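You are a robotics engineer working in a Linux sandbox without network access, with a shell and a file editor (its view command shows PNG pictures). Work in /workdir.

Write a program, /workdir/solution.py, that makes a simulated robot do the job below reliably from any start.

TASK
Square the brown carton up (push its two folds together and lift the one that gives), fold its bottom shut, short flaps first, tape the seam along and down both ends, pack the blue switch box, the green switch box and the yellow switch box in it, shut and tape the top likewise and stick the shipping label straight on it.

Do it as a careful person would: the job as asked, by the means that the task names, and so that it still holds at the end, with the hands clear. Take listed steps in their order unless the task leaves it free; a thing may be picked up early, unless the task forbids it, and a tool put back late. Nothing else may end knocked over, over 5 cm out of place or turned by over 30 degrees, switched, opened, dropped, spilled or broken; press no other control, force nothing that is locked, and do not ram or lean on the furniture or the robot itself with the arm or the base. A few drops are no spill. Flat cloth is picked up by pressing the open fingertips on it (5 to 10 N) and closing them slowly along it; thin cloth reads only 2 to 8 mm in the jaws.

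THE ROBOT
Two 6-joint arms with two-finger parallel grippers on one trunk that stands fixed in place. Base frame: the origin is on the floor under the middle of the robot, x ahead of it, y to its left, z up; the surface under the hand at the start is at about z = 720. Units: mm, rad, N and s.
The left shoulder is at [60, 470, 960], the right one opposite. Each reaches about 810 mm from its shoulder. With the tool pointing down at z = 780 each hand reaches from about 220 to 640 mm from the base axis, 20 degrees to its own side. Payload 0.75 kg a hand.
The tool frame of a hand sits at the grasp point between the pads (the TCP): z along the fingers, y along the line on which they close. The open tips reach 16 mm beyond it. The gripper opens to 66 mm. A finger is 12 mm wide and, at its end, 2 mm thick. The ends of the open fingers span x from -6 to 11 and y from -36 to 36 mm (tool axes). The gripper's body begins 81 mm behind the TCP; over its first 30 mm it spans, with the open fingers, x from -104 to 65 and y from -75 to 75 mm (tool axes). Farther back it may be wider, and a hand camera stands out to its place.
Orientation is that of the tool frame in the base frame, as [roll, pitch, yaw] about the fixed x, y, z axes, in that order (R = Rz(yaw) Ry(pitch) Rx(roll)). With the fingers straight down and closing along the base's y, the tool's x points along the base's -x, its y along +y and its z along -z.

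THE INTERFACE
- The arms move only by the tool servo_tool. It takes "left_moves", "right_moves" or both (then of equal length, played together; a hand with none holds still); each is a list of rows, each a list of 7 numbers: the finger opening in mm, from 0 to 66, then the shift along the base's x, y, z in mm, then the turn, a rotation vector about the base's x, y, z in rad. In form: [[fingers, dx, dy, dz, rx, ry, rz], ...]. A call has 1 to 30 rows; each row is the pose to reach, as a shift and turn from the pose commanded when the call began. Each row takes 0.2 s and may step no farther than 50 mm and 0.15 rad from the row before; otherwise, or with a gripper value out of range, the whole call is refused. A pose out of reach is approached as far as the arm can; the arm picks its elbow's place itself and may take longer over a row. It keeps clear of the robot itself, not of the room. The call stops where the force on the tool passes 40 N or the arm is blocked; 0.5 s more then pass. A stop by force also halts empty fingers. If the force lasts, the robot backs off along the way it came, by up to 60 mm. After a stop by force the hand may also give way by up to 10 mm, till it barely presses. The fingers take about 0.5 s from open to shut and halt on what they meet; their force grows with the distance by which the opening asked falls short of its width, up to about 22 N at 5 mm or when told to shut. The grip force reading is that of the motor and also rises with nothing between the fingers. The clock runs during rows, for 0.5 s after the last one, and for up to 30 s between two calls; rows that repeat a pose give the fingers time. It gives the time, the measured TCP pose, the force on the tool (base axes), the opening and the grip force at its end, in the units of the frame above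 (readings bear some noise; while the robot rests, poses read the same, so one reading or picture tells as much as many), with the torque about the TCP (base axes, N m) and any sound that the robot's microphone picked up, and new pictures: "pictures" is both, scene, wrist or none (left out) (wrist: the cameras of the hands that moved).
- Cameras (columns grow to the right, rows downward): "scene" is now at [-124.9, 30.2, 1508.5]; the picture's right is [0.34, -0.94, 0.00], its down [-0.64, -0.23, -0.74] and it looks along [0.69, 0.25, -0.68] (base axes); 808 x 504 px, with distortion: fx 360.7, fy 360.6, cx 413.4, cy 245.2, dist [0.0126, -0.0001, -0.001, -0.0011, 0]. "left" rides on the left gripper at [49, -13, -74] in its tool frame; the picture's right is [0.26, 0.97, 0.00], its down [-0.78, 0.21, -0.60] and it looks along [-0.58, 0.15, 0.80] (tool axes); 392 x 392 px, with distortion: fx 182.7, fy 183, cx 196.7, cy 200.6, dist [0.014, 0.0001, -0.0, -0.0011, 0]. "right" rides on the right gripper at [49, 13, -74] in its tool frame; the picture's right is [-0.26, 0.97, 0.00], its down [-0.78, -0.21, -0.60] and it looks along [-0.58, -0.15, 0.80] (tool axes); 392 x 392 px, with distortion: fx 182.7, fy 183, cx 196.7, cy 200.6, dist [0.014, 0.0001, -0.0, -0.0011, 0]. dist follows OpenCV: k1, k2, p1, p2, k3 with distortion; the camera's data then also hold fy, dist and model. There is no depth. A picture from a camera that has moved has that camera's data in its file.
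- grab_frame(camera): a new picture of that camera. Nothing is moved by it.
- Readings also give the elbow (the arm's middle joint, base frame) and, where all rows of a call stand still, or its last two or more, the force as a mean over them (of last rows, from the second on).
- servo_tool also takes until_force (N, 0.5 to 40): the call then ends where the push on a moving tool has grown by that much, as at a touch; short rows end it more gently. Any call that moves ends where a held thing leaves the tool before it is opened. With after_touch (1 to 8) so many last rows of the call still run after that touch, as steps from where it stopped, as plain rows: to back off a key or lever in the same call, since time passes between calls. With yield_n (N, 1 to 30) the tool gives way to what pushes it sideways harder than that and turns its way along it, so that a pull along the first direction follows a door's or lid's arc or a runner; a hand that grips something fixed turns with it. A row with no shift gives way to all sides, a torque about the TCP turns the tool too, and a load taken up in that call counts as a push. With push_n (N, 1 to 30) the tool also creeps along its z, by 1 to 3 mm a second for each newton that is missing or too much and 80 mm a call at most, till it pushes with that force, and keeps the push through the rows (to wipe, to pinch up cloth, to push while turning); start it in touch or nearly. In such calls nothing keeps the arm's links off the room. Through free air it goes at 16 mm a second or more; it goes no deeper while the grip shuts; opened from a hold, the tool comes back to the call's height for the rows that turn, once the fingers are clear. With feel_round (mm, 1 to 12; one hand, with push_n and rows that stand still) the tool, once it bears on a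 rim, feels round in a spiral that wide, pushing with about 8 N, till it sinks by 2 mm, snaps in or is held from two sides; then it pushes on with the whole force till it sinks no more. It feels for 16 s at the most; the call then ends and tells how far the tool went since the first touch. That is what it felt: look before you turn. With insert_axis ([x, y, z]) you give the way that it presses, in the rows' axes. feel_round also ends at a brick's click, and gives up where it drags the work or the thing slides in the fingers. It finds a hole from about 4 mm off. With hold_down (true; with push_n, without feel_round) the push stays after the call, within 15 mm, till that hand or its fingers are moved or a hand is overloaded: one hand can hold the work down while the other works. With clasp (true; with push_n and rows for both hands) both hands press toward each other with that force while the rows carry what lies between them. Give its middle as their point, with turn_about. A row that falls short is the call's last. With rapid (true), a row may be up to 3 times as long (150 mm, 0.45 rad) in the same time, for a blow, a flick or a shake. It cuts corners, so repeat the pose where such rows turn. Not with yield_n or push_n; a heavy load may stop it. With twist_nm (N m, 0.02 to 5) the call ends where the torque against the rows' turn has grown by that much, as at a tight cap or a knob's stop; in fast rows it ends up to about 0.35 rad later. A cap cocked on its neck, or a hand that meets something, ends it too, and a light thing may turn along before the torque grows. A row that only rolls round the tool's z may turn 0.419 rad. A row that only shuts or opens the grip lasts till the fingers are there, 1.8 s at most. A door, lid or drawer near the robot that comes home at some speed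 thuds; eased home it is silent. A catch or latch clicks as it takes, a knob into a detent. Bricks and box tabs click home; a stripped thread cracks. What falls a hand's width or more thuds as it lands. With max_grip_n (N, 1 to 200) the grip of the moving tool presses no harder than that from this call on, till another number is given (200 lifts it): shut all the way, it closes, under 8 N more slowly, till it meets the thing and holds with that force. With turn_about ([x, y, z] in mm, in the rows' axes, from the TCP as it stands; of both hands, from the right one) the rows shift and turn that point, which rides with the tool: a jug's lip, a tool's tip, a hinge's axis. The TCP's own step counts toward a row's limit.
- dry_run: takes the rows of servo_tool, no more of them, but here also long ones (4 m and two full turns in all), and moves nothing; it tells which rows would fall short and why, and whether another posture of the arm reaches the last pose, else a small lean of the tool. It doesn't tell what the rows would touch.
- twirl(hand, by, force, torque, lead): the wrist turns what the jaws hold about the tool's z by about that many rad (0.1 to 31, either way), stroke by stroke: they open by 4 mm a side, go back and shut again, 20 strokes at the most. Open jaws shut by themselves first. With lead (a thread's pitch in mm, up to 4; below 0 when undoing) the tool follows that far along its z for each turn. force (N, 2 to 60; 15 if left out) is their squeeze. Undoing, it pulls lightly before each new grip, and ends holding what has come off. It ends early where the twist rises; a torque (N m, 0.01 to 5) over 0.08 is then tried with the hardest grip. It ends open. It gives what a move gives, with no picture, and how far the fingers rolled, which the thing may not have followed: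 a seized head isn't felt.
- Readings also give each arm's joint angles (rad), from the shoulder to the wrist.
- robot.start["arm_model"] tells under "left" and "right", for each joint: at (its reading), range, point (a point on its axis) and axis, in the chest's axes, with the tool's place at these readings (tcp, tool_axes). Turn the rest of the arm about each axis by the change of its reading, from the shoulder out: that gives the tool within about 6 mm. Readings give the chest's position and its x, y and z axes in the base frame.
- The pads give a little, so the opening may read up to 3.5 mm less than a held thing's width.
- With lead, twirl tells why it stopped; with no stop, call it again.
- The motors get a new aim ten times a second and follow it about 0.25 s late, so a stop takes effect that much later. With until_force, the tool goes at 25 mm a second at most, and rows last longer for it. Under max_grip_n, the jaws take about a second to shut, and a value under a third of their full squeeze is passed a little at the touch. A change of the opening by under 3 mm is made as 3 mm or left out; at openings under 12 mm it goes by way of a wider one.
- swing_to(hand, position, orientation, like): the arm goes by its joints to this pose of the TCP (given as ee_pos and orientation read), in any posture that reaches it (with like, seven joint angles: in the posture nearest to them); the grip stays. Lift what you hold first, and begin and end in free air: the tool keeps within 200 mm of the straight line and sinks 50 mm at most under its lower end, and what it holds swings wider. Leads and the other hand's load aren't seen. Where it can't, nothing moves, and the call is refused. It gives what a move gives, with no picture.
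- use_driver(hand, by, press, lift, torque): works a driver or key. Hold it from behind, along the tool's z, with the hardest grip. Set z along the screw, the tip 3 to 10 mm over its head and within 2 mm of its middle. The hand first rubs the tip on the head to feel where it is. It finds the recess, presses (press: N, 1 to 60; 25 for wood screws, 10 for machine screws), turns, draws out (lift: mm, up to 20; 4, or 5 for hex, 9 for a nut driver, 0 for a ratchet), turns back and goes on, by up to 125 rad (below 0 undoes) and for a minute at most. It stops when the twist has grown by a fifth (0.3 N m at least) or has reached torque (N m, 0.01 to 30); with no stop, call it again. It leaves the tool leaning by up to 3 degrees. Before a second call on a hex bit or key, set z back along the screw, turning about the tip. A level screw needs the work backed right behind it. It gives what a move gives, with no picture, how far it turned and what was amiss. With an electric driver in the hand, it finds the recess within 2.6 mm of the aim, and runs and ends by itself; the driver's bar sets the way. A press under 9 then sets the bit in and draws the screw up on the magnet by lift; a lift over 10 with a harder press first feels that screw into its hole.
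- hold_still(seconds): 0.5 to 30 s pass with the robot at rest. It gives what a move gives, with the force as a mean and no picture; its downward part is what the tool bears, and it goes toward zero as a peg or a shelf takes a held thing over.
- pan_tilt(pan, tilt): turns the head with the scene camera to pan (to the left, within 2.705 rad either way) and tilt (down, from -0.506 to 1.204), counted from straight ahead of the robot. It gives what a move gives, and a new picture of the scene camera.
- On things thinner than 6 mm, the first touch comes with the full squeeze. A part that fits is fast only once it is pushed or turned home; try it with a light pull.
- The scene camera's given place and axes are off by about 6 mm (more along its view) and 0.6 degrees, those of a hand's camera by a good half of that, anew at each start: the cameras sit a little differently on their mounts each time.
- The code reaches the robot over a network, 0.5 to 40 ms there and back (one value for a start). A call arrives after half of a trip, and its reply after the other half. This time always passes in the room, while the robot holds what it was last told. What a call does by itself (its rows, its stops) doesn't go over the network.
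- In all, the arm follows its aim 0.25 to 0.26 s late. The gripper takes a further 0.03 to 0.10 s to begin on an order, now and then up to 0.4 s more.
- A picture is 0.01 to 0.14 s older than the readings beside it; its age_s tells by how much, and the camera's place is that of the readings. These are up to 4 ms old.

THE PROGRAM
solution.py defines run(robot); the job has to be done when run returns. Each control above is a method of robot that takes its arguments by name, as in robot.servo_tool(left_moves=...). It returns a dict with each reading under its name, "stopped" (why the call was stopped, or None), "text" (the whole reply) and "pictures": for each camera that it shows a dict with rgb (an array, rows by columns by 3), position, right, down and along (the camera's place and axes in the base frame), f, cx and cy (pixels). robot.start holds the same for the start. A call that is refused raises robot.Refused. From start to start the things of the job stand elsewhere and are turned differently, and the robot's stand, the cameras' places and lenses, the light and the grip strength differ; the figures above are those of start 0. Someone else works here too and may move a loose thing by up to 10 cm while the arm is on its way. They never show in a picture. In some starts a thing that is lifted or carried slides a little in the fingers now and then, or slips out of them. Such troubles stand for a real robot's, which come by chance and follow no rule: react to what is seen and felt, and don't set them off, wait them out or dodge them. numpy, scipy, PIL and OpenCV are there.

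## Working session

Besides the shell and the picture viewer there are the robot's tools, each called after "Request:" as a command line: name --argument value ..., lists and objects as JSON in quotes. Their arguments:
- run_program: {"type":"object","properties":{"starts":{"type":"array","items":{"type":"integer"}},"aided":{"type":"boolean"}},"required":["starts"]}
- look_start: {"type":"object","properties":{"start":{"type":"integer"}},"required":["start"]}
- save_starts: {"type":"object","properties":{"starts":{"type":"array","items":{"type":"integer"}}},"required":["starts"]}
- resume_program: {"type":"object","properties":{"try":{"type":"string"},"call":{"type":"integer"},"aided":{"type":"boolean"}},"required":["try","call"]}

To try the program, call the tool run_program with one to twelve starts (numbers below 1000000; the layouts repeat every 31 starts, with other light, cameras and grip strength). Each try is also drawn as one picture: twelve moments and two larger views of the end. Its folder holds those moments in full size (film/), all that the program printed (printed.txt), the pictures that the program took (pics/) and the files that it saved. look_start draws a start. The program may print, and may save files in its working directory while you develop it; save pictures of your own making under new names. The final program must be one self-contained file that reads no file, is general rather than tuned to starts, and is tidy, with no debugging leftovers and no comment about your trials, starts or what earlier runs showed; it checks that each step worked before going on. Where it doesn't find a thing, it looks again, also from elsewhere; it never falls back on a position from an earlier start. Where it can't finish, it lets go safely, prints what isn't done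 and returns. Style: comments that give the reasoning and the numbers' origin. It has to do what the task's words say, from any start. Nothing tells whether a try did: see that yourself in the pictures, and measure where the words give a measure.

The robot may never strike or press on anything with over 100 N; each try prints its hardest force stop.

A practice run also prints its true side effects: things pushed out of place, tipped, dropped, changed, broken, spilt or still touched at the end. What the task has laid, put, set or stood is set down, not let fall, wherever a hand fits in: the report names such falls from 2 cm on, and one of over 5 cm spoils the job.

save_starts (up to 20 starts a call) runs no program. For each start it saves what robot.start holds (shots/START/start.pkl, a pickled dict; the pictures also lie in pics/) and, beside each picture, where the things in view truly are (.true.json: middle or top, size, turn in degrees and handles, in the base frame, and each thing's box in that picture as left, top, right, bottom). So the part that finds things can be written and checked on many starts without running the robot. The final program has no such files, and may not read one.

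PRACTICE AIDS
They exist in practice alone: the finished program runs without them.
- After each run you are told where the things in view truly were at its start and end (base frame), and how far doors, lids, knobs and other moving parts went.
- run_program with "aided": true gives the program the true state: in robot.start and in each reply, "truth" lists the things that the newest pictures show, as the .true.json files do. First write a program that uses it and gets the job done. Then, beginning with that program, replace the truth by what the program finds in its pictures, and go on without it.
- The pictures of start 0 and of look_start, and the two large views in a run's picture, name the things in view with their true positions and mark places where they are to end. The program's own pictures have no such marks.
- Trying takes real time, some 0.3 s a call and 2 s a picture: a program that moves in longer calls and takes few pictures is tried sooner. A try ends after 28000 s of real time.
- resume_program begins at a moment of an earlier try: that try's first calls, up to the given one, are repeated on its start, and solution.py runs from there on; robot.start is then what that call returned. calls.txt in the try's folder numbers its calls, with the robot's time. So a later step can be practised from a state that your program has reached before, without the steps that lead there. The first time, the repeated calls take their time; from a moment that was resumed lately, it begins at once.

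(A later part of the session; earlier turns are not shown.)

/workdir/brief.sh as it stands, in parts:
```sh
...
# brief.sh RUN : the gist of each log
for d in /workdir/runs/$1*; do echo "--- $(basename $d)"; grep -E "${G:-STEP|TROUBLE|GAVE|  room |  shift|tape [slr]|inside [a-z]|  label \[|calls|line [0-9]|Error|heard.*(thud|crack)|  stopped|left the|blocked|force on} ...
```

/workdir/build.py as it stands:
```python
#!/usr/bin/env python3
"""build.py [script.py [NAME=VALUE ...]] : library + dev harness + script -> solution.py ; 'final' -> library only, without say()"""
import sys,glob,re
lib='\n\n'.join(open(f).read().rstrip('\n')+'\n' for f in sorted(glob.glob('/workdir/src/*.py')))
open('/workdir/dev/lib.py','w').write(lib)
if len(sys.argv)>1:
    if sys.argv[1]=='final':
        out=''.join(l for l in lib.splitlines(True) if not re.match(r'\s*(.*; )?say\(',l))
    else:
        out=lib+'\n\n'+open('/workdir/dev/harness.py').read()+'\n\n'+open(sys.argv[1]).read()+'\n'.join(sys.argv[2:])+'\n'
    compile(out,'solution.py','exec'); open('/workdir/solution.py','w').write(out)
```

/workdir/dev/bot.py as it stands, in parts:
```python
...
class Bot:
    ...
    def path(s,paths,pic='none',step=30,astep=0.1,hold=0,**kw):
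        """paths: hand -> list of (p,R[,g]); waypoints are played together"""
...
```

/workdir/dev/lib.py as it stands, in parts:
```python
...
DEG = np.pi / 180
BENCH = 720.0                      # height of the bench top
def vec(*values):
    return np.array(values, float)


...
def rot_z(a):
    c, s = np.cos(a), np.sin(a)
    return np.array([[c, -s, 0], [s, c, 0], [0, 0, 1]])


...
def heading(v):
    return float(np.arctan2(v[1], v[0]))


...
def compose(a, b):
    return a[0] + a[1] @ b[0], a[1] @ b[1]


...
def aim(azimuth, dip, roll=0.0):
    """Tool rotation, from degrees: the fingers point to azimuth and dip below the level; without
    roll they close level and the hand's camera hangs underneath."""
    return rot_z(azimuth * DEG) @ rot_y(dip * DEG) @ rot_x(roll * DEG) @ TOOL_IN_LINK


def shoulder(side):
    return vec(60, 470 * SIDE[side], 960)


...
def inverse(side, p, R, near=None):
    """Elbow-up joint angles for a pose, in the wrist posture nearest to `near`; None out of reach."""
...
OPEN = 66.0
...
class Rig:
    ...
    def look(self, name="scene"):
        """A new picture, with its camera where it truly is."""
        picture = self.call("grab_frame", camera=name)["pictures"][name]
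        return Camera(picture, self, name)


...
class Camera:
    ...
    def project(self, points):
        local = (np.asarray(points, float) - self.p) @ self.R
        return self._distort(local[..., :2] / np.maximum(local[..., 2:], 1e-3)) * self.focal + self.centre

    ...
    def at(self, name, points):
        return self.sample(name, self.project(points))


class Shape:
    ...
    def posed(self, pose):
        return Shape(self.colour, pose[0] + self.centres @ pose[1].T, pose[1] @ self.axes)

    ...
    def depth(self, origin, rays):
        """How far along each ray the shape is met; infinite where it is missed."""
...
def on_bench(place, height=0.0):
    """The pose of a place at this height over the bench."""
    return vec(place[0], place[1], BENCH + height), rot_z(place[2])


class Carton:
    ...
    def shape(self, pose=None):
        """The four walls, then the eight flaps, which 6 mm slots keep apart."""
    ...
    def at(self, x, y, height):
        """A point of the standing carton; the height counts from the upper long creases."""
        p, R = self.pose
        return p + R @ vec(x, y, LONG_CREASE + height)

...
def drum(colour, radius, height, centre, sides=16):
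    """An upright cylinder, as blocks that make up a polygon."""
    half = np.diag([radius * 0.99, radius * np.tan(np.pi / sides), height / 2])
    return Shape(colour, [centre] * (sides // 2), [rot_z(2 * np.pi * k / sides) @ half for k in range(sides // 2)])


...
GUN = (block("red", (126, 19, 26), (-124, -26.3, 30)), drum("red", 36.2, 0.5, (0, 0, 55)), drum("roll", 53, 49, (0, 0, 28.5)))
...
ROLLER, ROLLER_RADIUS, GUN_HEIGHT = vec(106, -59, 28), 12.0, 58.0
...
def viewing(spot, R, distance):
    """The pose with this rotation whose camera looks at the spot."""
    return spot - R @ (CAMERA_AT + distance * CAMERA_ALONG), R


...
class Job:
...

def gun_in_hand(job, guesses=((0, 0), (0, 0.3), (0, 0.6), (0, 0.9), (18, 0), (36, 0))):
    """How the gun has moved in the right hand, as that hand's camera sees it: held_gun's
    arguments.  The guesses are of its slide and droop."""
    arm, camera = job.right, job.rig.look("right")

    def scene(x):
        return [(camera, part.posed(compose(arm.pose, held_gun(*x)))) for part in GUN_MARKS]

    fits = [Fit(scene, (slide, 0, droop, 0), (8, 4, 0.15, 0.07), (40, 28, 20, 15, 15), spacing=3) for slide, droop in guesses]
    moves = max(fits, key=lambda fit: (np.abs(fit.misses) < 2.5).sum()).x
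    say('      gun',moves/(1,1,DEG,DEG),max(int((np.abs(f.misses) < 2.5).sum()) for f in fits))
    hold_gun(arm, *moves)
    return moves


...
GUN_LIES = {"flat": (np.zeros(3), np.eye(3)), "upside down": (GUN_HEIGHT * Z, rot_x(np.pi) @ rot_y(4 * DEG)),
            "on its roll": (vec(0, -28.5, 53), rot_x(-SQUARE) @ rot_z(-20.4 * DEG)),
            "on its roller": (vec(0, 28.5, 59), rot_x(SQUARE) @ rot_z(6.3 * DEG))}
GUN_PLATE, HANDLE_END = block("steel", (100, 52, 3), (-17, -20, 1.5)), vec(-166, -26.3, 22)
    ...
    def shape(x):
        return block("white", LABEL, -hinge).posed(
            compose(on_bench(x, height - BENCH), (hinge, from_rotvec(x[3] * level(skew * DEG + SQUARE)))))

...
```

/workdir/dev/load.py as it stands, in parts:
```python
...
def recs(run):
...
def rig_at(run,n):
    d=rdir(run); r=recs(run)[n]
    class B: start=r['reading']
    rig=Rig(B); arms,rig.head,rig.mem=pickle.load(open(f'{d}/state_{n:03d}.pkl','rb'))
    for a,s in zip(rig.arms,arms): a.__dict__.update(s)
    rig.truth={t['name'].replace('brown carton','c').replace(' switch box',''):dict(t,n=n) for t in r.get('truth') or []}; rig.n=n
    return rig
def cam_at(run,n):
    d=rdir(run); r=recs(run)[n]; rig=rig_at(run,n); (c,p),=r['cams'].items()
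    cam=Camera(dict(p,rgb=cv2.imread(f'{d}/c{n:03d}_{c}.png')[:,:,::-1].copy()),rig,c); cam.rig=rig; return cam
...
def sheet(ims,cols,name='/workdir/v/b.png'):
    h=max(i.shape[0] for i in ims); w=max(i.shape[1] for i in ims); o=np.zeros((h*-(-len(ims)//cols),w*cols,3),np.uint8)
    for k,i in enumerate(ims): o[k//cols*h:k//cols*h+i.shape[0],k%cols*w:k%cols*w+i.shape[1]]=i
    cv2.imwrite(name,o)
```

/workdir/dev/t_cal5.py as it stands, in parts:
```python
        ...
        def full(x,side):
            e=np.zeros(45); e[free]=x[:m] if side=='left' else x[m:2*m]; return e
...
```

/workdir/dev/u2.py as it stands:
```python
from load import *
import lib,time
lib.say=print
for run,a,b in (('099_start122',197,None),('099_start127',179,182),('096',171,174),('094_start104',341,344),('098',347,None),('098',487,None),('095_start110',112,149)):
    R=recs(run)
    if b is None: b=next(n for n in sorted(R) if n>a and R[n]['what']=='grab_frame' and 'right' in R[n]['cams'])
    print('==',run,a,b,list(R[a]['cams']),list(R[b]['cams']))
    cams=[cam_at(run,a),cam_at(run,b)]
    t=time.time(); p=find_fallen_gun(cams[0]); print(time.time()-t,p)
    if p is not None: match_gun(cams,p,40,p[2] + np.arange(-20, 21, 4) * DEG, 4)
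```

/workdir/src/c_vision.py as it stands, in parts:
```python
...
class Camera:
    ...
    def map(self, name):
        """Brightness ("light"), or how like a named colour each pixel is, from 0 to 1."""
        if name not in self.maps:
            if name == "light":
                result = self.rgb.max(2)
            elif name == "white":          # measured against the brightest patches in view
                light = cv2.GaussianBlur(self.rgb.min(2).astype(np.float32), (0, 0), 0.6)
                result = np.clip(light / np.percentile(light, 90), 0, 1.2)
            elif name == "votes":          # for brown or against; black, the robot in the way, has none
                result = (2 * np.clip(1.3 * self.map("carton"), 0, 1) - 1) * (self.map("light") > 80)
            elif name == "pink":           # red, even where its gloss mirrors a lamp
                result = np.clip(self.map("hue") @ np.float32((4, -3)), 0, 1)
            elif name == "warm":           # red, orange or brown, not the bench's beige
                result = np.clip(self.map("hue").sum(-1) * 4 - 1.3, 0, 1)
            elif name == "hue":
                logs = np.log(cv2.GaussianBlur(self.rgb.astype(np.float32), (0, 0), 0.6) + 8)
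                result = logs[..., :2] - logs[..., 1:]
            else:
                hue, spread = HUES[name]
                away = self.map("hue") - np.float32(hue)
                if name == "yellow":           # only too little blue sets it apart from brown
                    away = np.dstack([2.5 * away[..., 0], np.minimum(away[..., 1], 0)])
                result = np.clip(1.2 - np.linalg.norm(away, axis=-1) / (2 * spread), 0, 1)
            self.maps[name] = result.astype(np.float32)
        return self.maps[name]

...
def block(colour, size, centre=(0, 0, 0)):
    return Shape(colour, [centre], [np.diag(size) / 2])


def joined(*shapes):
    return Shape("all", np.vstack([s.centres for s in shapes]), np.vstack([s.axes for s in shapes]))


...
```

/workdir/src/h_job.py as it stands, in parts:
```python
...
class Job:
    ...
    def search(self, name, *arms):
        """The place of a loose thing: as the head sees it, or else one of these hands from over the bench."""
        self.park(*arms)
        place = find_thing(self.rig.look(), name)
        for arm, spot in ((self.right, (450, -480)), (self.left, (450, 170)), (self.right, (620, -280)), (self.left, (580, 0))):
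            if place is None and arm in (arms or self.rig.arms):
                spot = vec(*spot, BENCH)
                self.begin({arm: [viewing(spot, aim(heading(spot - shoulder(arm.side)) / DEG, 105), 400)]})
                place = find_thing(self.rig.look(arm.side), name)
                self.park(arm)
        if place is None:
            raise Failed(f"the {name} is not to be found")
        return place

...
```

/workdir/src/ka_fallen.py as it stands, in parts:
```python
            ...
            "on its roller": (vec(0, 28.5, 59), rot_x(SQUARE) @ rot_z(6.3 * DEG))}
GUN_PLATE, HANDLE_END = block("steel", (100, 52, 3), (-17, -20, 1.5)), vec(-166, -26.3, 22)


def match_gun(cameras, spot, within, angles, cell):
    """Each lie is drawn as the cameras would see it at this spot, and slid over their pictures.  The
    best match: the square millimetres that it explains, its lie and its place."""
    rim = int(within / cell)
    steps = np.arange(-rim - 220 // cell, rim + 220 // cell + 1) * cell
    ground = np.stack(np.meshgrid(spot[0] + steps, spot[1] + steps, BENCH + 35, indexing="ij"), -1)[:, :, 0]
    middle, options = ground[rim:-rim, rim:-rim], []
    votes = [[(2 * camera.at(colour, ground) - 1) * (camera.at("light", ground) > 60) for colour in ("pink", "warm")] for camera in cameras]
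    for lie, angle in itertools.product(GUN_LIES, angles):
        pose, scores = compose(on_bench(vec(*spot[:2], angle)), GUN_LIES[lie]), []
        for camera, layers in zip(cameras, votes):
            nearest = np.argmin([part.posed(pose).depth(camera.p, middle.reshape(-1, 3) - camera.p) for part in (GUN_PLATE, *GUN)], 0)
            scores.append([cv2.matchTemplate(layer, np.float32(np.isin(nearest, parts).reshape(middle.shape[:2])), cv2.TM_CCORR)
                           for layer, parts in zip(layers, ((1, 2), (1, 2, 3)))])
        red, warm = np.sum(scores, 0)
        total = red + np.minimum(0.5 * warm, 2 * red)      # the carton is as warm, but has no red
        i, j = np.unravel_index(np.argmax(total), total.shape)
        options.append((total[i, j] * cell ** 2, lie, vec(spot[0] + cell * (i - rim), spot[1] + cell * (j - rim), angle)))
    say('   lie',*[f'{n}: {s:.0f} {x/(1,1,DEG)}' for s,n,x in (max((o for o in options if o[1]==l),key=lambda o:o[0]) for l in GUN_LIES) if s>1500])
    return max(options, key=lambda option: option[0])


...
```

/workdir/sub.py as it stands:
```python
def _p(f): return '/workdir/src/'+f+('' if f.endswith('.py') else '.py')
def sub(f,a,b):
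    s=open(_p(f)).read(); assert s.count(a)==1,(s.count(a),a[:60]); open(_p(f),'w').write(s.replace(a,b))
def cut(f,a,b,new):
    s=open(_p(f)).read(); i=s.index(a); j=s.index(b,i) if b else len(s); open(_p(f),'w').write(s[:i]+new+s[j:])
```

View /workdir/v/a.png

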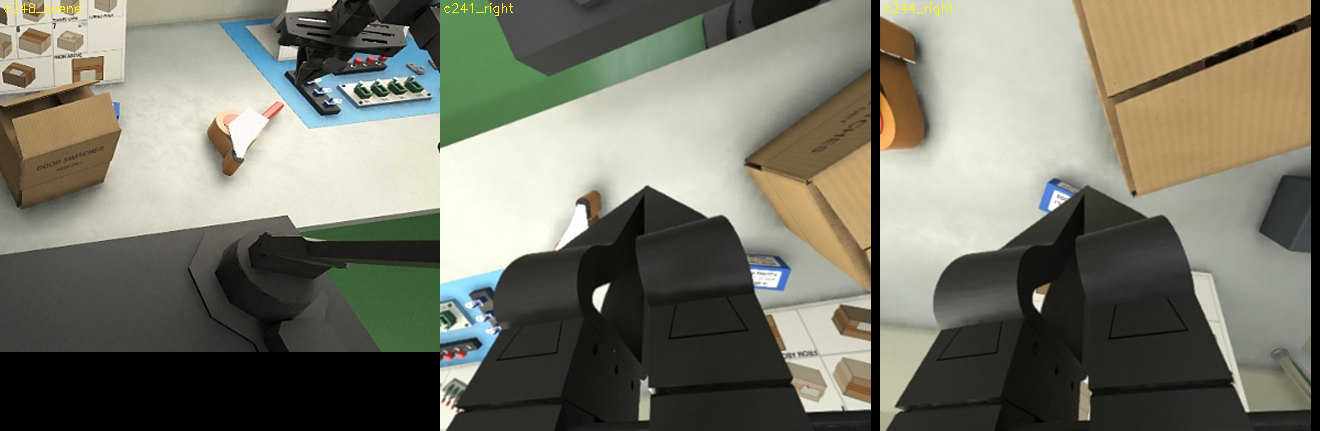

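```bash
cd /workdir/dev; cat > u3.py <<'EOF'
from load import *
import lib
lib.say=print
ims=[]
for run,n,p in (('101',248,(478,-684,121*DEG)),('098',347,(334,-648,96*DEG)),('096',171,(446,-598,188*DEG))):
    cam=cam_at(run,n); xs=np.arange(-220,221,1.6)
    P=np.stack([*np.meshgrid(xs+p[0],xs+p[1],indexing='ij'),np.full((len(xs),)*2,BENCH+35)],-1)
    rgb=cv2.remap(np.ascontiguousarray(cam.rgb[:,:,::-1]),cam.project(P).astype(np.float32),None,cv2.INTER_LINEAR)
    pose=compose(on_bench(p),GUN_LIES['upside down'])
    near=np.argmin([part.posed(pose).depth(cam.p,P.reshape(-1,3)-cam.p) for part in (GUN_PLATE,*GUN)],0).reshape(P.shape[:2])
    ms=[cam.at('pink',P),cam.at('warm',P),near/3]
    ims.append(np.hstack([rgb]+[cv2.cvtColor((m*255).astype(np.uint8),cv2.COLOR_GRAY2BGR) for m in ms]))
    h=cam.at('hue',P)
    for k in (1,2,3): print(k,np.median(h[near==k],0).round(2).tolist(),end=' ')
    print('bench',np.median(h.reshape(-1,2),0).round(2).tolist())
sheet(ims,1)
EOF
python3 u3.py
```

```text
1 [0.3400000035762787, 0.10000000149011612] 2 [nan, nan] 3 [0.15000000596046448, 0.18000000715255737] bench [0.009999999776482582, 0.07000000029802322]
1 [0.6700000166893005, 0.1899999976158142] 2 [nan, nan] 3 [0.25999999046325684, 0.25999999046325684] bench [0.029999999329447746, 0.10000000149011612]
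1 [0.6899999976158142, 0.1899999976158142] 2 [nan, nan] 3 [0.4000000059604645, 0.38999998569488525] bench [0.03999999910593033, 0.10000000149011612]
numpy/_core/fromnumeric.py:3860: RuntimeWarning: Mean of empty slice.
  return _methods._mean(a, axis=axis, dtype=dtype,
numpy/_core/_methods.py:136: RuntimeWarning: invalid value encountered in divide
  ret = um.true_divide(
```

View /workdir/v/b.png

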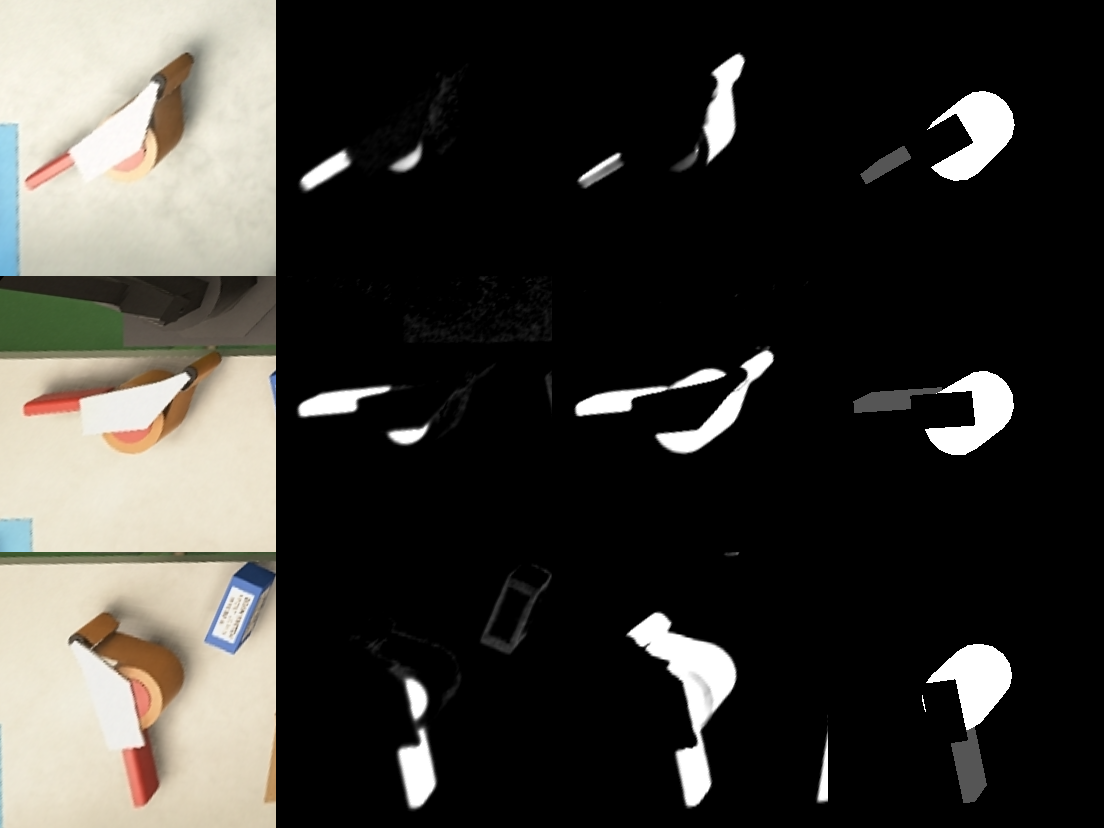

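```bash
cd /workdir; cat > e1.py <<'EOF'
from sub import *
sub('c_vision.py','''            elif name == "warm":           # red, orange or brown, not the bench's beige
                result = np.clip(self.map("hue").sum(-1) * 4 - 1.3, 0, 1)
''','')
sub('ka_fallen.py','''GUN_PLATE, HANDLE_END = block("steel", (100, 52, 3), (-17, -20, 1.5)), vec(-166, -26.3, 22)
''','''# Its steel plate, its red parts and its orange parts, from whichever side it is seen.
GUN_PARTS = (joined(block("steel", (100, 54, 3), (-17, -20, 1.5)), block("steel", (90, 40, 3)).posed((vec(58, -37, 1.5), rot_z(-27 * DEG)))),
             joined(GUN[0], drum("red", 35, 52, (0, 0, 29.4), 8)), joined(GUN[2], block("roll", (22, 22, 48), ROLLER)))
HANDLE_END = vec(-166, -26.3, 22)
''')
cut('ka_fallen.py','    middle, options = ground','        red, warm = np.sum','''    middle, votes, options = ground[rim:-rim, rim:-rim], [], []
    for camera in cameras:
        warmth, lit = camera.at("hue", ground).sum(-1), camera.at("light", ground) > 60
        warm = np.clip(6 * (warmth - np.median(warmth)) - 0.5, 0, 1)       # redder than the bench, even in a glare
        votes.append([(2 * layer - 1) * lit for layer in (camera.at("pink", ground), warm)])
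    for lie, angle in itertools.product(GUN_LIES, angles):
        pose, scores = compose(on_bench(vec(*spot[:2], angle)), GUN_LIES[lie]), []
        for camera, layers in zip(cameras, votes):
            nearest = np.argmin([part.posed(pose).depth(camera.p, middle.reshape(-1, 3) - camera.p) for part in GUN_PARTS], 0)
            scores.append([cv2.matchTemplate(layer, np.float32(drawn.reshape(middle.shape[:2])), cv2.TM_CCORR)
                           for layer, drawn in zip(layers, (nearest == 1, nearest > 0))])
''')
sub('h_job.py','''((self.right, (450, -480)), (self.left, (450, 170)), (self.right, (620, -280)), (self.left, (580, 0))):''',
'''((self.right, (450, -480)), (self.left, (450, 170)), (self.right, (620, -280)), (self.left, (580, 0)), (self.right, (520, -750))):''')
sub('h_job.py','''[viewing(spot, aim(heading(spot - shoulder(arm.side)) / DEG, 105), 400)]''','''[(*viewing(spot, aim(heading(spot - shoulder(arm.side)) / DEG, 105), 400), OPEN)]''')
sub('ka_fallen.py','if s>1500','if s>2500')
EOF
python3 e1.py; rm e1.py; python3 build.py; cd dev; sed -i "s/for run,a,b in (/for run,a,b in (('101',248,241),/" u2.py; python3 u2.py | grep -v "lie$" | cut -c1-200; python3 - <<'EOF'
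from load import *
spot=vec(520,-750,BENCH); p,R=viewing(spot, aim(heading(spot - shoulder('right')) / DEG, 105), 400); print(p,inverse('right',p,R))
EOF
```

```text
== 101 248 241 ['scene'] ['right']
   lie upside down: 3066 [ 484. -688.  120.]
   lie upside down: 3204 [ 490. -696.  120.]
7.905438661575317 [ 490.  -696.     2.1]
== 099_start122 197 200 ['scene'] ['right']
   lie flat: 12464 [ 642. -538.  180.] upside down: 2649 [ 794. -474.   48.] on its roll: 4020 [ 546. -490.  156.] on its roller: 4125 [ 626. -554.  192.]
7.8919854164123535 [ 642.  -538.     3.1]
   lie flat: 25824 [ 646. -538.  180.] upside down: 9752 [ 646. -538.  196.] on its roller: 11645 [ 630. -538.  188.]
== 099_start127 179 182 ['scene'] ['right']
   lie flat: 8787 [ 658. -784.   84.] upside down: 6412 [ 722. -784.   84.] on its roll: 17985 [ 650. -768.   96.] on its roller: 9116 [ 642. -760.  108.]
7.936390399932861 [ 650.  -768.     1.7]
   lie flat: 17306 [ 650. -784.   84.] upside down: 7862 [ 690. -764.   96.] on its roll: 38620 [ 646. -768.  100.] on its roller: 21743 [ 642. -764.  104.]
== 096 171 174 ['scene'] ['right']
   lie upside down: 9718 [ 452. -602.  192.] on its roll: 4191 [ 452. -538.  156.]
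7.914525747299194 [ 452.  -602.     3.4]
   lie upside down: 17991 [ 448. -598.  188.] on its roll: 3067 [ 456. -578.  172.]
== 094_start104 341 344 ['scene'] ['right']
   lie flat: 6622 [ 500. -680.   84.] upside down: 4498 [ 500. -704.  108.] on its roll: 5743 [ 500. -664.   96.] on its roller: 4441 [ 500. -656.  108.]
   lie flat: 3522 [ 492. -650.   96.] on its roll: 6074 [ 500. -650.  108.] on its roller: 5245 [ 492. -650.  108.]
   lie flat: 7348 [ 514. -688.   84.] upside down: 6070 [ 570. -696.   84.] on its roll: 17011 [ 514. -680.   96.] on its roller: 8712 [ 514. -680.   96.]
   lie flat: 2918 [ 490. -650.   96.] on its roll: 5758 [ 498. -650.  108.] on its roller: 5539 [ 490. -650.  108.]
7.791644334793091 [ 514.  -680.     1.7]
   lie flat: 9155 [ 498. -668.   88.] upside down: 7184 [ 554. -684.   88.] on its roll: 25809 [ 518. -684.   92.] on its roller: 16754 [ 518. -688.   92.]
== 098 347 352 ['scene'] ['right']
   lie upside down: 6890 [ 332. -640.   96.]
   lie upside down: 6365 [ 332. -642.   96.]
7.7712671756744385 [ 332.  -640.     1.7]
   lie upside down: 11902 [ 336. -648.   96.]
== 098 487 492 ['scene'] ['right']
7.83374547958374 [ 514.  -672.     2.5]
   lie on its roll: 10168 [ 526. -672.  140.] on its roller: 7956 [ 530. -664.  136.]
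== 095_start110 112 149 ['scene'] ['right']
   lie flat: 15847 [ 444. -530.    0.] upside down: 8358 [ 436. -522.   36.] on its roll: 11294 [ 444. -538.   12.] on its roller: 9865 [ 428. -514.   24.]
   lie upside down: 3876 [ 490. -538.   24.]
8.092196226119995 [ 444. -530.    0.]
   lie flat: 30051 [ 440. -522.    8.] upside down: 7796 [ 452. -542.   20.] on its roll: 16856 [ 436. -526.   16.] on its roller: 15193 [ 436. -522.   20.]
[ 424.3 -691.7 1008.8] [-0.5  0.4  1.2  0.   1.8  0. ]
```

```bash
cd /workdir; L=runs/099_start124/log.txt; n=$(grep -n "STEP 8" $L | cut -d: -f1); tail -n +$n $L | grep -v "T#\|tight\|^#.*roll\|heard" | sed 's/  */ /g' | cut -c1-110 | head -75
```

```text
== STEP 8 taping the top call 433
#435 take_gun.begin R 442 -504 856 e 1 -1 -0 a0 F -1 0 0 w51 | 
 gun place [ 504.2 -467.4 8.1] [1.0, 1.0]
#438 epeat.take_gun R 434 -504 785 e -2 0 -1 a0 F 1 -1 1 w51 | 
 gun place [ 504.3 -468.2 7.7] [1.0, 1.0]
#440 epeat.take_gun R 433 -504 734 e -3 -0 -2 a1 F -1 0 1 w51 | 
#441 epeat.take_gun R 433 -505 733 e -3 -1 -3 a0 F -3 1 8 w22 | 
#442 e_gun.back_off R 436 -505 937 e -0 -1 1 a0 F 0 1 -6 w22 | 
#443 pass.hold_down L 377 -121 831 e -0 -2 1 a1 F -1 1 19 w66 | 
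 gun [10.2 -1.1 47.4 -2.9] 37
#446 straighten_gun R 504 -541 963 e -1 1 0 a0 F 2 -0 -7 w22 | 
 gun [8.8 0.6 2.3 0.8] 45
 refit [ 404.4 -178.9 -66.9] 0.7927461139896373
#451 _pass.run_tape R 538 -463 842 e -0 -0 -0 a1 F 0 -1 -8 w22 | 
 gun [ 6.1 -3.2 -0.3 0.6] 46
 (125.5, -42.0, 72) [127.8 -12. -42.1] [ 2.8 1.1 -7.5] []
 gun [ 5.3 -2.7 0. 0. ] 45
 (125.5, -42.0, 72) [128.2 -1.4 -46.5] [ 5.2 -0. -2.6] ['rip']
 gun [ 6.5 -2.8 -0.4 -0.3] 46
 (125.5, -25, 72) [127.7 -1.5 -30. ] [ 3.1 -1.1 -2.8] ['rip', 'rip']
 gun [ 6.5 -3. -0.5 -0.4] 47
 (125.5, -2, 72) [121.5 -1.4 4.5] [ 5.4 1.5 -7.3] ['rip', 'rip', 'rip']
 (125.5, 15.75, 45) [116.7 -1.8 17.2] [ 1.6 2.6 -7.6] ['rip', 'rip', 'rip']
 (103.5, 16.75, 8) [99.6 0.1 18. ] [ 0.7 2.9 -7.5] ['rip', 'rip', 'rip']
 (98.5, 13.75, -5) [91.5 -0.9 12.6] [ 1.1 -0.3 -2.8] ['rip', 'rip', 'rip', 'rip']
 (0, 13.75, -9) [-8.8 1.1 12.3] [ 2.3 -1.7 5.3] ['rip', 'rip', 'rip', 'rip', 'rip', 'rip']
 gun [ 6.8 0.8 1.8 -0. ] 40
#465 _pass.run_tape L 427 -76 835 e 2 1 -2 a1 F -4 3 1 w0 | 
#466 _pass.run_tape L 427 -79 831 e 3 -2 0 a1 F -2 2 20 w0 | 
 (-70, 13.75, -12) [-75.5 -0.3 12.1] [ 2.3 -1.8 5.3] ['rip']
 (-107.5, 13.75, -22) [-118.9 -5.6 4.8] [ 1.9 -2.9 -0.4] ['rip']
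 (-129.5, 9, -50) [-132.4 -0.7 5.6] [ 3.5 -2.5 -3.2] ['rip']
 (-129.5, -5, -74) [-129.5 -0.1 -8.7] [ 4.5 -0.6 0. ] ['rip']
 gun [ 6.1 -5. -1.4 0.3] 46
 (-125.5, -7, -74) [-125.5 -13.8 -7.1] [-6.3 1.2 -6.3] ['rip']
 gun [ 5.2 -4.9 -2.1 1.1] 41
 (-125.5, -7, -74) [-124.8 -1.3 -8.6] [-7. 0.7 -7.3] ['rip']
 gun [ 5.6 -4.3 -2.2 1.2] 42
 (-125.5, -22, -76) [-124.4 -0.1 -22.1] [-8.3 3. -6.6] ['rip', 'snap', 'rip']
 gun [ 5.8 -4.3 -2.5 1.6] 35
 (-125.5, -46.0, -76) [-125.1 -1.8 -44.7] [-8.2 2.7 -6.1] ['rip', 'snap', 'rip', 'rip']
#479 _pass.run_tape L 428 -79 831 e 3 -2 -0 a1 F -2 2 18 w0 | R 302 100 1051 e -1 0 3 a1 F 0 1 -7 w22 | 
#480 _tape.back_off L 427 -77 871 e 2 0 0 a0 F 5 -5 -3 w0 | 
#483 old_down.begin L 369 -107 905 e -2 -3 -1 a1 F 2 -5 1 w66 | 
#484 pass.hold_down L 377 -119 835 e -1 -0 -1 a1 F -3 3 2 w66 | 
#485 pass.hold_down L 377 -122 831 e -0 -3 0 a1 F 0 1 18 w66 | 
 gun [18.5 -0.2 3.3 14.9] 23
 gun [18.2 -0.2 3.3 14.9] 24
 gun [19.6 0.5 -3.4 -0.5] 33
#492 n.put_gun_back R 424 -512 752 e 1 -2 0 a1 F -1 -0 -0 w22 | 
#493 n.put_gun_back R 421 -512 737 e 2 -2 1 a1 F 0 0 0 w22 | 
#494 un_back.let_go R 418 -512 735 e -1 -1 -1 a0 F 2 -0 2 w50 | 
#495 _back.back_off R 421 -512 835 e 2 -2 -1 a0 F 0 1 -3 w50 | 
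 gun? [ 480. -452. 24.] 0.6
 gun place [ 496.2 -453.1 21.7] [1.0, 1.0]
#500 epeat.take_gun R 438 -506 784 e -1 -2 -2 a0 F 1 1 1 w50 | 
 gun place [ 496.8 -453.6 21.1] [1.0, 1.0]
#502 epeat.take_gun R 437 -505 735 e -2 -1 -1 a0 F 1 -0 1 w50 | 
#503 epeat.take_gun R 437 -505 734 e -2 -0 -2 a0 F 0 -1 5 w22 | 
#504 e_gun.back_off R 438 -504 937 e -0 -0 1 a1 F 2 -1 -6 w22 | 
#505 pass.hold_down L 376 -124 831 e -1 -4 0 a1 F -1 1 19 w66 | 
 gun [17.8 -0.9 -0.7 -0.4] 39
 gun [18.1 -0.8 -0.7 -0.4] 39
 gun [ 8.7 -1.4 47. -2.5] 37
#510 n.put_gun_back R 424 -506 753 e 3 0 2 a1 F 1 0 -1 w22 | 
#511 n.put_gun_back R 420 -506 736 e 2 0 1 a1 F 1 -0 -0 w22 | 
#512 un_back.let_go R 417 -507 734 e -1 -0 -1 a0 F -1 0 0 w50 | 
#513 _back.back_off R 418 -507 836 e -0 -0 1 a1 F -0 1 -1 w50 | 
 gun? [ 488. -472. 6.] 0.72
 gun place [ 491.3 -468.8 8. ] [1.0, 1.0]
#518 epeat.take_gun R 421 -506 785 e -2 -1 -1 a0 F 1 -1 2 w50 | 
 gun place [ 491.8 -469.3 7.6] [1.0, 1.0]
#520 epeat.take_gun R 419 -505 733 e -4 0 -3 a1 F -2 0 2 w50 | 
#521 epeat.take_gun R 419 -506 732 e -4 -1 -4 a1 F -1 1 3 w22 | 
#522 e_gun.back_off R 424 -505 937 e 0 0 1 a0 F 1 1 -7 w22 | 
```

```bash
cd /workdir; L=runs/099_start124/log.txt; n=$(grep -n "#522" $L | cut -d: -f1); tail -n +$n $L | grep  "gun \[" | sed 's/  */ /g' | tr '\n' '|'; echo; grep -n "gun \[" $L | head -16 | sed 's/  */ /g' | tr '\n' '|';  python3 build.py; cd dev; cat > u5.py <<'EOF'
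from load import *
ims=[]; run='099_start124'
R=recs(run); ns=[n for n,r in R.items() if r['what']=='grab_frame' and 'gun_in_hand' in r['where']]
print([n for n in ns if n>440])
for n in [n for n in ns if n>440][:2]+[n for n in ns if n>480][:6]:
    cam=cam_at(run,n)
    im=np.ascontiguousarray(cam.rgb[:,:,::-1]).copy()
    m=cv2.cvtColor((cam.map('pink')*255).astype(np.uint8),cv2.COLOR_GRAY2BGR)
    cv2.putText(im,str(n),(105,20),0,0.5,(0,255,255))
    ims.append(np.vstack([im[0:392,100:320],m[0:392,100:320]]))
sheet(ims,8)
EOF
python3 u5.py
```

```text
 gun [20.6 -0.5 -0.8 -1.3] 38| gun [20.8 -0.8 -0.1 -1.3] 37| gun [11.1 0.3 47.5 -3.1] 39| gun [16.6 -1.1 0.1 -0.8] 36| gun [16.8 -1. 0.1 -0.9] 39| gun [17.3 -1.1 0. -0.9] 37|
128: gun [ 4. -3.2 7. -0.1] 45|130: gun [ 3.3 -0. 12.6 -0.4] 54|134: gun [ 3.7 -1.4 0.2 -0.2] 53|141: gun [ 3.8 -1.3 0.1 0.1] 49|145: gun [ 4.2 -1.9 -0.1 0.1] 51|150: gun [ 4. -2.6 -0.2 0.1] 49|154: gun [ 3.8 -1.9 0.1 -0.3] 55|167: gun [ 3.3 -3.1 -0.8 -0.2] 51|188: gun [ 4. -4.4 -1.5 0.9] 47|194: gun [ 3.6 -4.8 -1.7 1.4] 43|201: gun [ 3.9 -3.6 -1.7 1.3] 51|208: gun [ 3.4 -4.1 -1.7 1.4] 52|218: gun [ 3.5 -2.6 -1.1 1.2] 45|220: gun [ 4. -2.9 0.7 -0. ] 50|495: gun [10.2 -1.1 47.4 -2.9] 37|499: gun [8.8 0.6 2.3 0.8] 45|[444, 449, 453, 455, 457, 459, 464, 472, 474, 476, 478, 486, 487, 491, 506, 507, 509, 524, 525, 527, 542, 543, 545]
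```

View /workdir/v/b.png

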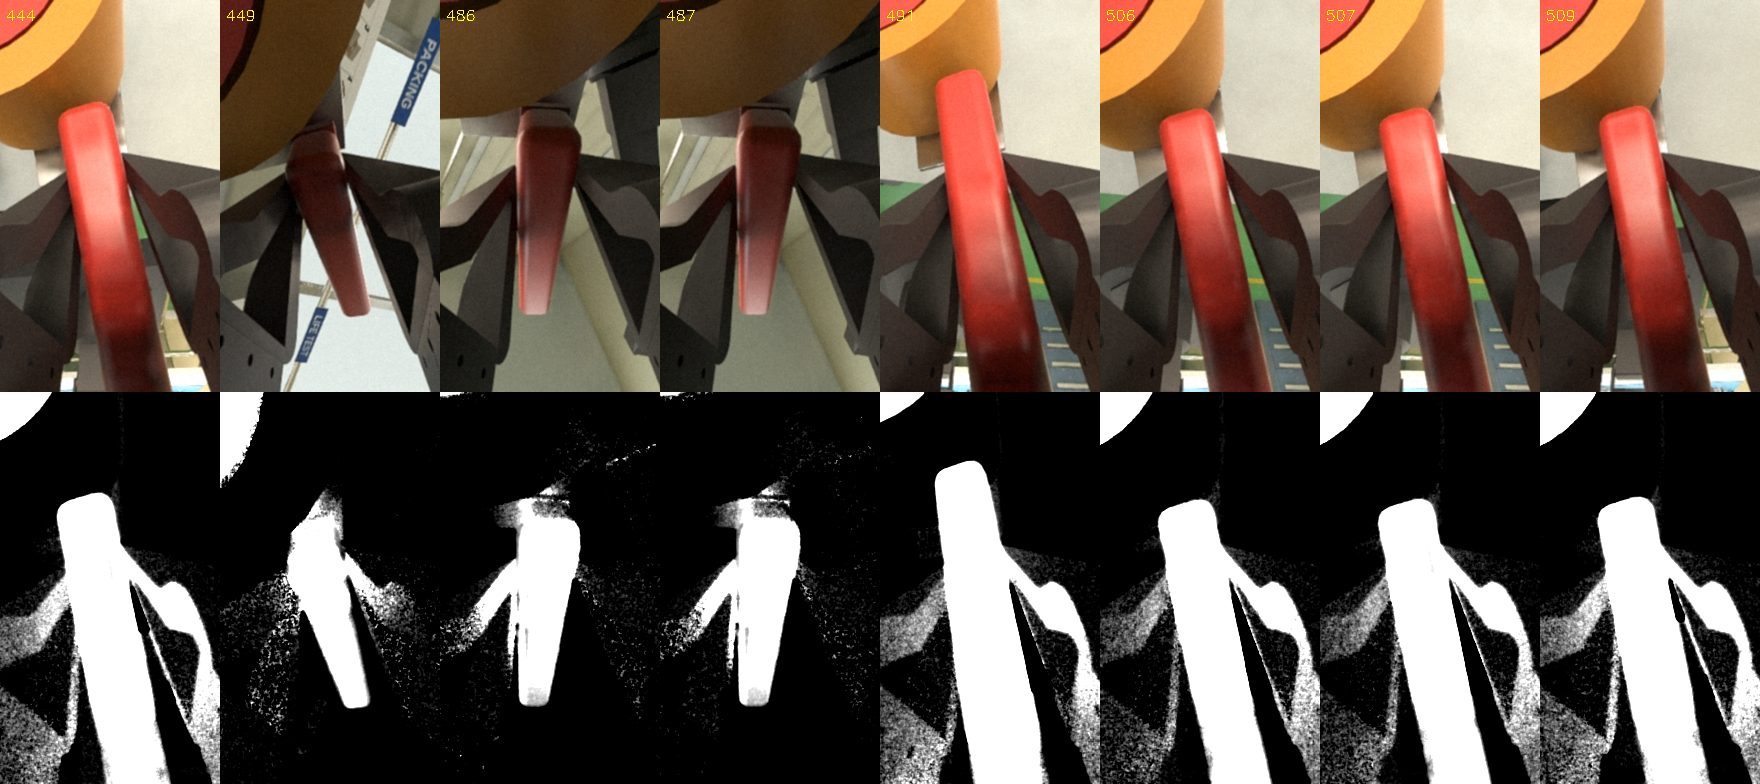

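```bash
cd /workdir; for s in 117 118 119 120 121 123 124 134; do echo -n "$s: "; grep -E "^       \((-?125.5, -7|125.5, -42.0|-125.5, -22)" runs/099_start$s/log.txt | sed 's/.*) \[ *//' | awk '{printf "%.0f ", $2}'; echo; done; grep -A3 "^#452\|^#454\|^#471\|^#473\|^#475" runs/099_start124/log.txt | grep "^#\|!" | cut -c1-160; cat dev/guntest.py | head -40
```

```text
117: 2 -0 -6 2 2 -1 -1 -7 -1 -0 
118: -2 -4 -4 0 3 4 0 2 -2 -2 
119: -1 2 -10 -3 -2 2 -2 -3 -6 -2 
120: 1 0 -11 1 3 -4 5 -8 -3 -2 
121: -4 2 -7 -1 -4 3 -2 -4 -1 -4 
123: -5 -2 -4 -0 -1 14 12 13 8 4 6 -5 1 2 
124: 0 -1 -4 -2 2 -12 -1 -14 -1 -0 
134: 1 2 -8 -2 2 3 -3 -4 -1 -1 
#452 run_tape.roll L 376 -121 830 e -1 -2 -0 a0 F -2 2 19 w66 | R 535 -454 842 e -1 1 1 a1 F 2 -2 -8 w22 |  
#454 run_tape.roll L 377 -121 831 e -1 -2 -0 a1 F -2 1 19 w66 | R 536 -454 837 e -2 0 -3 a0 F 2 -5 -3 w22 |  
#471 run_tape.roll L 428 -79 831 e 3 -2 -0 a1 F -1 -0 19 w0 | R 304 94 904 e 5 -1 2 a1 F -1 6 -6 w22 |  
#473 run_tape.roll L 427 -79 830 e 3 -2 -1 a1 F 0 0 20 w0 | R 308 96 901 e 4 -1 0 a1 F -2 7 -7 w22 |  
#475 run_tape.roll L 427 -79 830 e 3 -2 -1 a1 F 1 0 21 w0 | R 310 88 902 e 1 0 0 a0 F -0 9 -7 w22 |  
SPY=()
def main(rig,job):
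    arm=job.right
    truth=lambda: rig.truth['red tape gun']
    P=job.places['gun']
    for x,z,tilt in VARS:
        cam=rig.look('right'); P=Fit(lambda x: [(cam, part.posed(on_bench(x))) for part in GUN],P,(6,6,.1),(16,10,6,4,3),spacing=5).x
        grip=(vec(x,-26.3,z),rot_y(tilt*DEG)@aim(0,90,180))
        g=compose(on_bench(P),grip); out=[]; b=-14*level(P[2]); c0=vec(*truth()['centre'])
        try: job.move({arm:[raised(g,50*Z+b),raised(g,b)]},80,max_grip_n=200)
        except Failed as e: say('no',x,z,tilt,e); continue
        rig.grip(arm,27,rest=1); job.move({arm:[g]},25,rest=1)
        out.append(((vec(*truth()['centre'])-c0)@level(P[2])).round(1))
        rig.look('right')
        for f in (200,17):
            rig.grip(arm,0,rest=4,max_grip_n=f); hold_gun(arm,invert(grip))
            job.move({arm:[raised(g,50)]},40,rest=1); out.append((round(rig.reading['right_gripper_force']),truth()['tilt']))
            rig.call('hold_still',seconds=3); out.append(truth()['tilt']); t=truth()['tilt']
            if f==200: rig.look('right')
            job.move({arm:[raised(g,1)]},40,rest=1); job.let_go(arm,27.)
            if t>10: break
        say('RES',x,z,tilt,out)
        job.move({arm:[raised(g,b)]},50); rig.grip(arm,46.)
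        job.move({arm:[raised(g,50*Z+b),raised(compose(on_bench(P),GUN_GRIP),50)]},100,max_grip_n=200)
VARS=[(-62,24,-15),(-57,23,0),(-60,24,-8),(-64,24,-22)]
```

```bash
cd /workdir/dev; cat > u6.py <<'EOF'
from load import *
import lib,sys
lib.say=lambda *a:None
out=[]
for d in sorted(glob.glob('/workdir/runs/099*')+glob.glob('/workdir/runs/095*')+glob.glob('/workdir/runs/093*')):
    run=os.path.basename(d); R=recs(run)
    for n,r in R.items():
        if r['what']=='grab_frame' and 'gun_in_hand' in r['where']:
            t=[t for t in r.get('truth') or [] if 'gun' in t['name']]
            if not t or not os.path.exists(f'{d}/state_{n:03d}.pkl'): continue
            rig=rig_at(run,n)
            out.append((run,n,r['where'],rig.right.pose,rig.right.point,t[0]))
    _c=sys.modules['load']._c; _c.clear()
pickle.dump(out,open('/tmp/gunpics.pkl','wb')); print(len(out)); print(out[3])
EOF
python3 u6.py | cut -c1-900
```

```text
845
('093_start100', 192, 'roll.gun_in_hand', (array([ 545.9, -493.9,  887.6]), array([[-0.4, -0.1,  0.9],
       [ 0.8,  0.3,  0.5],
       [-0.3,  0.9, -0. ]])), array([182.3,  32.8,  10.3]), {'name': 'red tape gun', 'centre': [527.0, -459.0, 857.0], 'size': [307.0, 125.0, 58.0], 'yaw': 117.0, 'tilt': 90, 'foot_top_z': [750.0, 964.0], 'handles': [[564.0, -534.0, 903.0]]})
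```

```bash
cd /workdir && ls src && wc -l src/* && cat runs/099_start129/log.txt | head -60
```

```text
a_geom.py
b_arm.py
c_vision.py
d_things.py
e_find.py
f_travel.py
g_survey.py
h_job.py
i_square.py
j_shut.py
k_tape.py
ka_fallen.py
l_turn.py
m_pack.py
n_label.py
o_room.py
p_run.py
   145 src/a_geom.py
   216 src/b_arm.py
   207 src/c_vision.py
   115 src/d_things.py
   186 src/e_find.py
   102 src/f_travel.py
   109 src/g_survey.py
   146 src/h_job.py
   125 src/i_square.py
   119 src/j_shut.py
   253 src/k_tape.py
   132 src/ka_fallen.py
    58 src/l_turn.py
   213 src/m_pack.py
   104 src/n_label.py
   147 src/o_room.py
   151 src/p_run.py
  2528 total
== STEP 0 finding the things call 0
   mount [ 3.8  2.2 -1.3] 0.9
   mount [-1.3 -0.9  2.5] 0.5
   survey 0.45 [ 0.8 -0.2 -0.2 -0.6 -1.5  2.2] [-0.6 -0.3 -0.  -0.2  0.4 -1.6]
   T#43 2 b ? ? 0 ? t ? ? 0 ? @ 331 -309 726 y-70 t0 
   gun? [ 516. -512.    6.] 0.62
   T#44 2 b ? ? 0 ? t ? ? 0 ? @ 331 -309 726 y-70 t0 
== STEP 1 squaring the carton up call 44
   T#45 2 b ? ? 0 ? t ? ? 0 ? @ 331 -309 726 y-70 t0 
   gun? [ 516. -512.    6.] 0.62
   room 30.3 [ 333.2 -313.5  -70.3] [array([ 348., -244.,  -90.])]
   TROUBLE there is no room to square the carton up
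   T#46 2 b ? ? 0 ? t ? ? 0 ? @ 331 -309 726 y-70 t0 
   gun? [ 516. -512.    6.] 0.62
   room 30.4 [ 333.1 -313.5  -70.3] [array([ 348., -244.,  -90.])]
   TROUBLE there is no room to square the carton up
   T#47 2 b ? ? 0 ? t ? ? 0 ? @ 331 -309 726 y-70 t0 
   gun? [ 516. -512.    6.] 0.62
   room 30.3 [ 333.1 -313.5  -70.3] [array([ 348., -244.,  -90.])]
   TROUBLE there is no room to square the carton up
   T#48 2 b ? ? 0 ? t ? ? 0 ? @ 331 -309 726 y-70 t0 
   gun? [ 516. -512.    6.] 0.62
   room 30.4 [ 333.1 -313.5  -70.3] [array([ 348., -244.,  -90.])]
   TROUBLE there is no room to square the carton up
   T#49 2 b ? ? 0 ? t ? ? 0 ? @ 331 -309 726 y-70 t0 
   gun? [ 516. -512.    6.] 0.62
   room 30.3 [ 333.2 -313.5  -70.3] [array([ 348., -244.,  -90.])]
   TROUBLE there is no room to square the carton up
   T#50 2 b ? ? 0 ? t ? ? 0 ? @ 331 -309 726 y-70 t0 
   gun? [ 516. -512.    6.] 0.62
   room 30.3 [ 333.1 -313.5  -70.3] [array([ 348., -244.,  -90.])]
   TROUBLE there is no room to square the carton up
   T#51 2 b ? ? 0 ? t ? ? 0 ? @ 331 -309 726 y-70 t0 
   gun? [ 516. -512.    6.] 0.62
   room 30.3 [ 333.2 -313.5  -70.3] [array([ 348., -244.,  -90.])]
   TROUBLE there is no room to square the carton up
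   T#52 2 b ? ? 0 ? t ? ? 0 ? @ 331 -309 726 y-70 t0 
   gun? [ 516. -512.    6.] 0.62
   room 30.3 [ 333.1 -313.5  -70.3] [array([ 348., -244.,  -90.])]
   TROUBLE there is no room to square the carton up
   T#53 2 b ? ? 0 ? t ? ? 0 ? @ 331 -309 726 y-70 t0 
   gun? [ 516. -512.    6.] 0.62
   room 30.3 [ 333.1 -313.4  -70.3] [array([ 348., -244.,  -90.])]
   TROUBLE there is no room to square the carton up
   T#54 2 b ? ? 0 ? t ? ? 0 ? @ 331 -309 726 y-70 t0 
   gun? [ 516. -512.    6.] 0.62
   room 30.4 [ 333.1 -313.5  -70.3] [array([ 348., -244.,  -90.])]
   TROUBLE there is no room to square the carton up
   T#55 2 b ? ? 0 ? t ? ? 0 ? @ 331 -309 726 y-70 t0 
   gun? [ 516. -512.    6.] 0.62
   room 30.3 [ 333.2 -313.5  -70.3] [array([ 348., -244.,  -90.])]
   TROUBLE there is no room to square the carton up
   T#56 2 b ? ? 0 ? t ? ? 0 ? @ 331 -309 726 y-70 t0 
   gun? [ 516. -512.    6.] 0.62
   room 30.4 [ 333.2 -313.5  -70.4] [array([ 348., -244.,  -90.])]
   TROUBLE there is no room to square the carton up
   T#57 2 b ? ? 0 ? t ? ? 0 ? @ 331 -309 726 y-70 t0 
   gun? [ 516. -512.    6.] 0.62
   room 30.6 [ 333.1 -313.5  -70.3] [array([ 348., -244.,  -90.])]
   TROUBLE there is no room to square the carton up
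```

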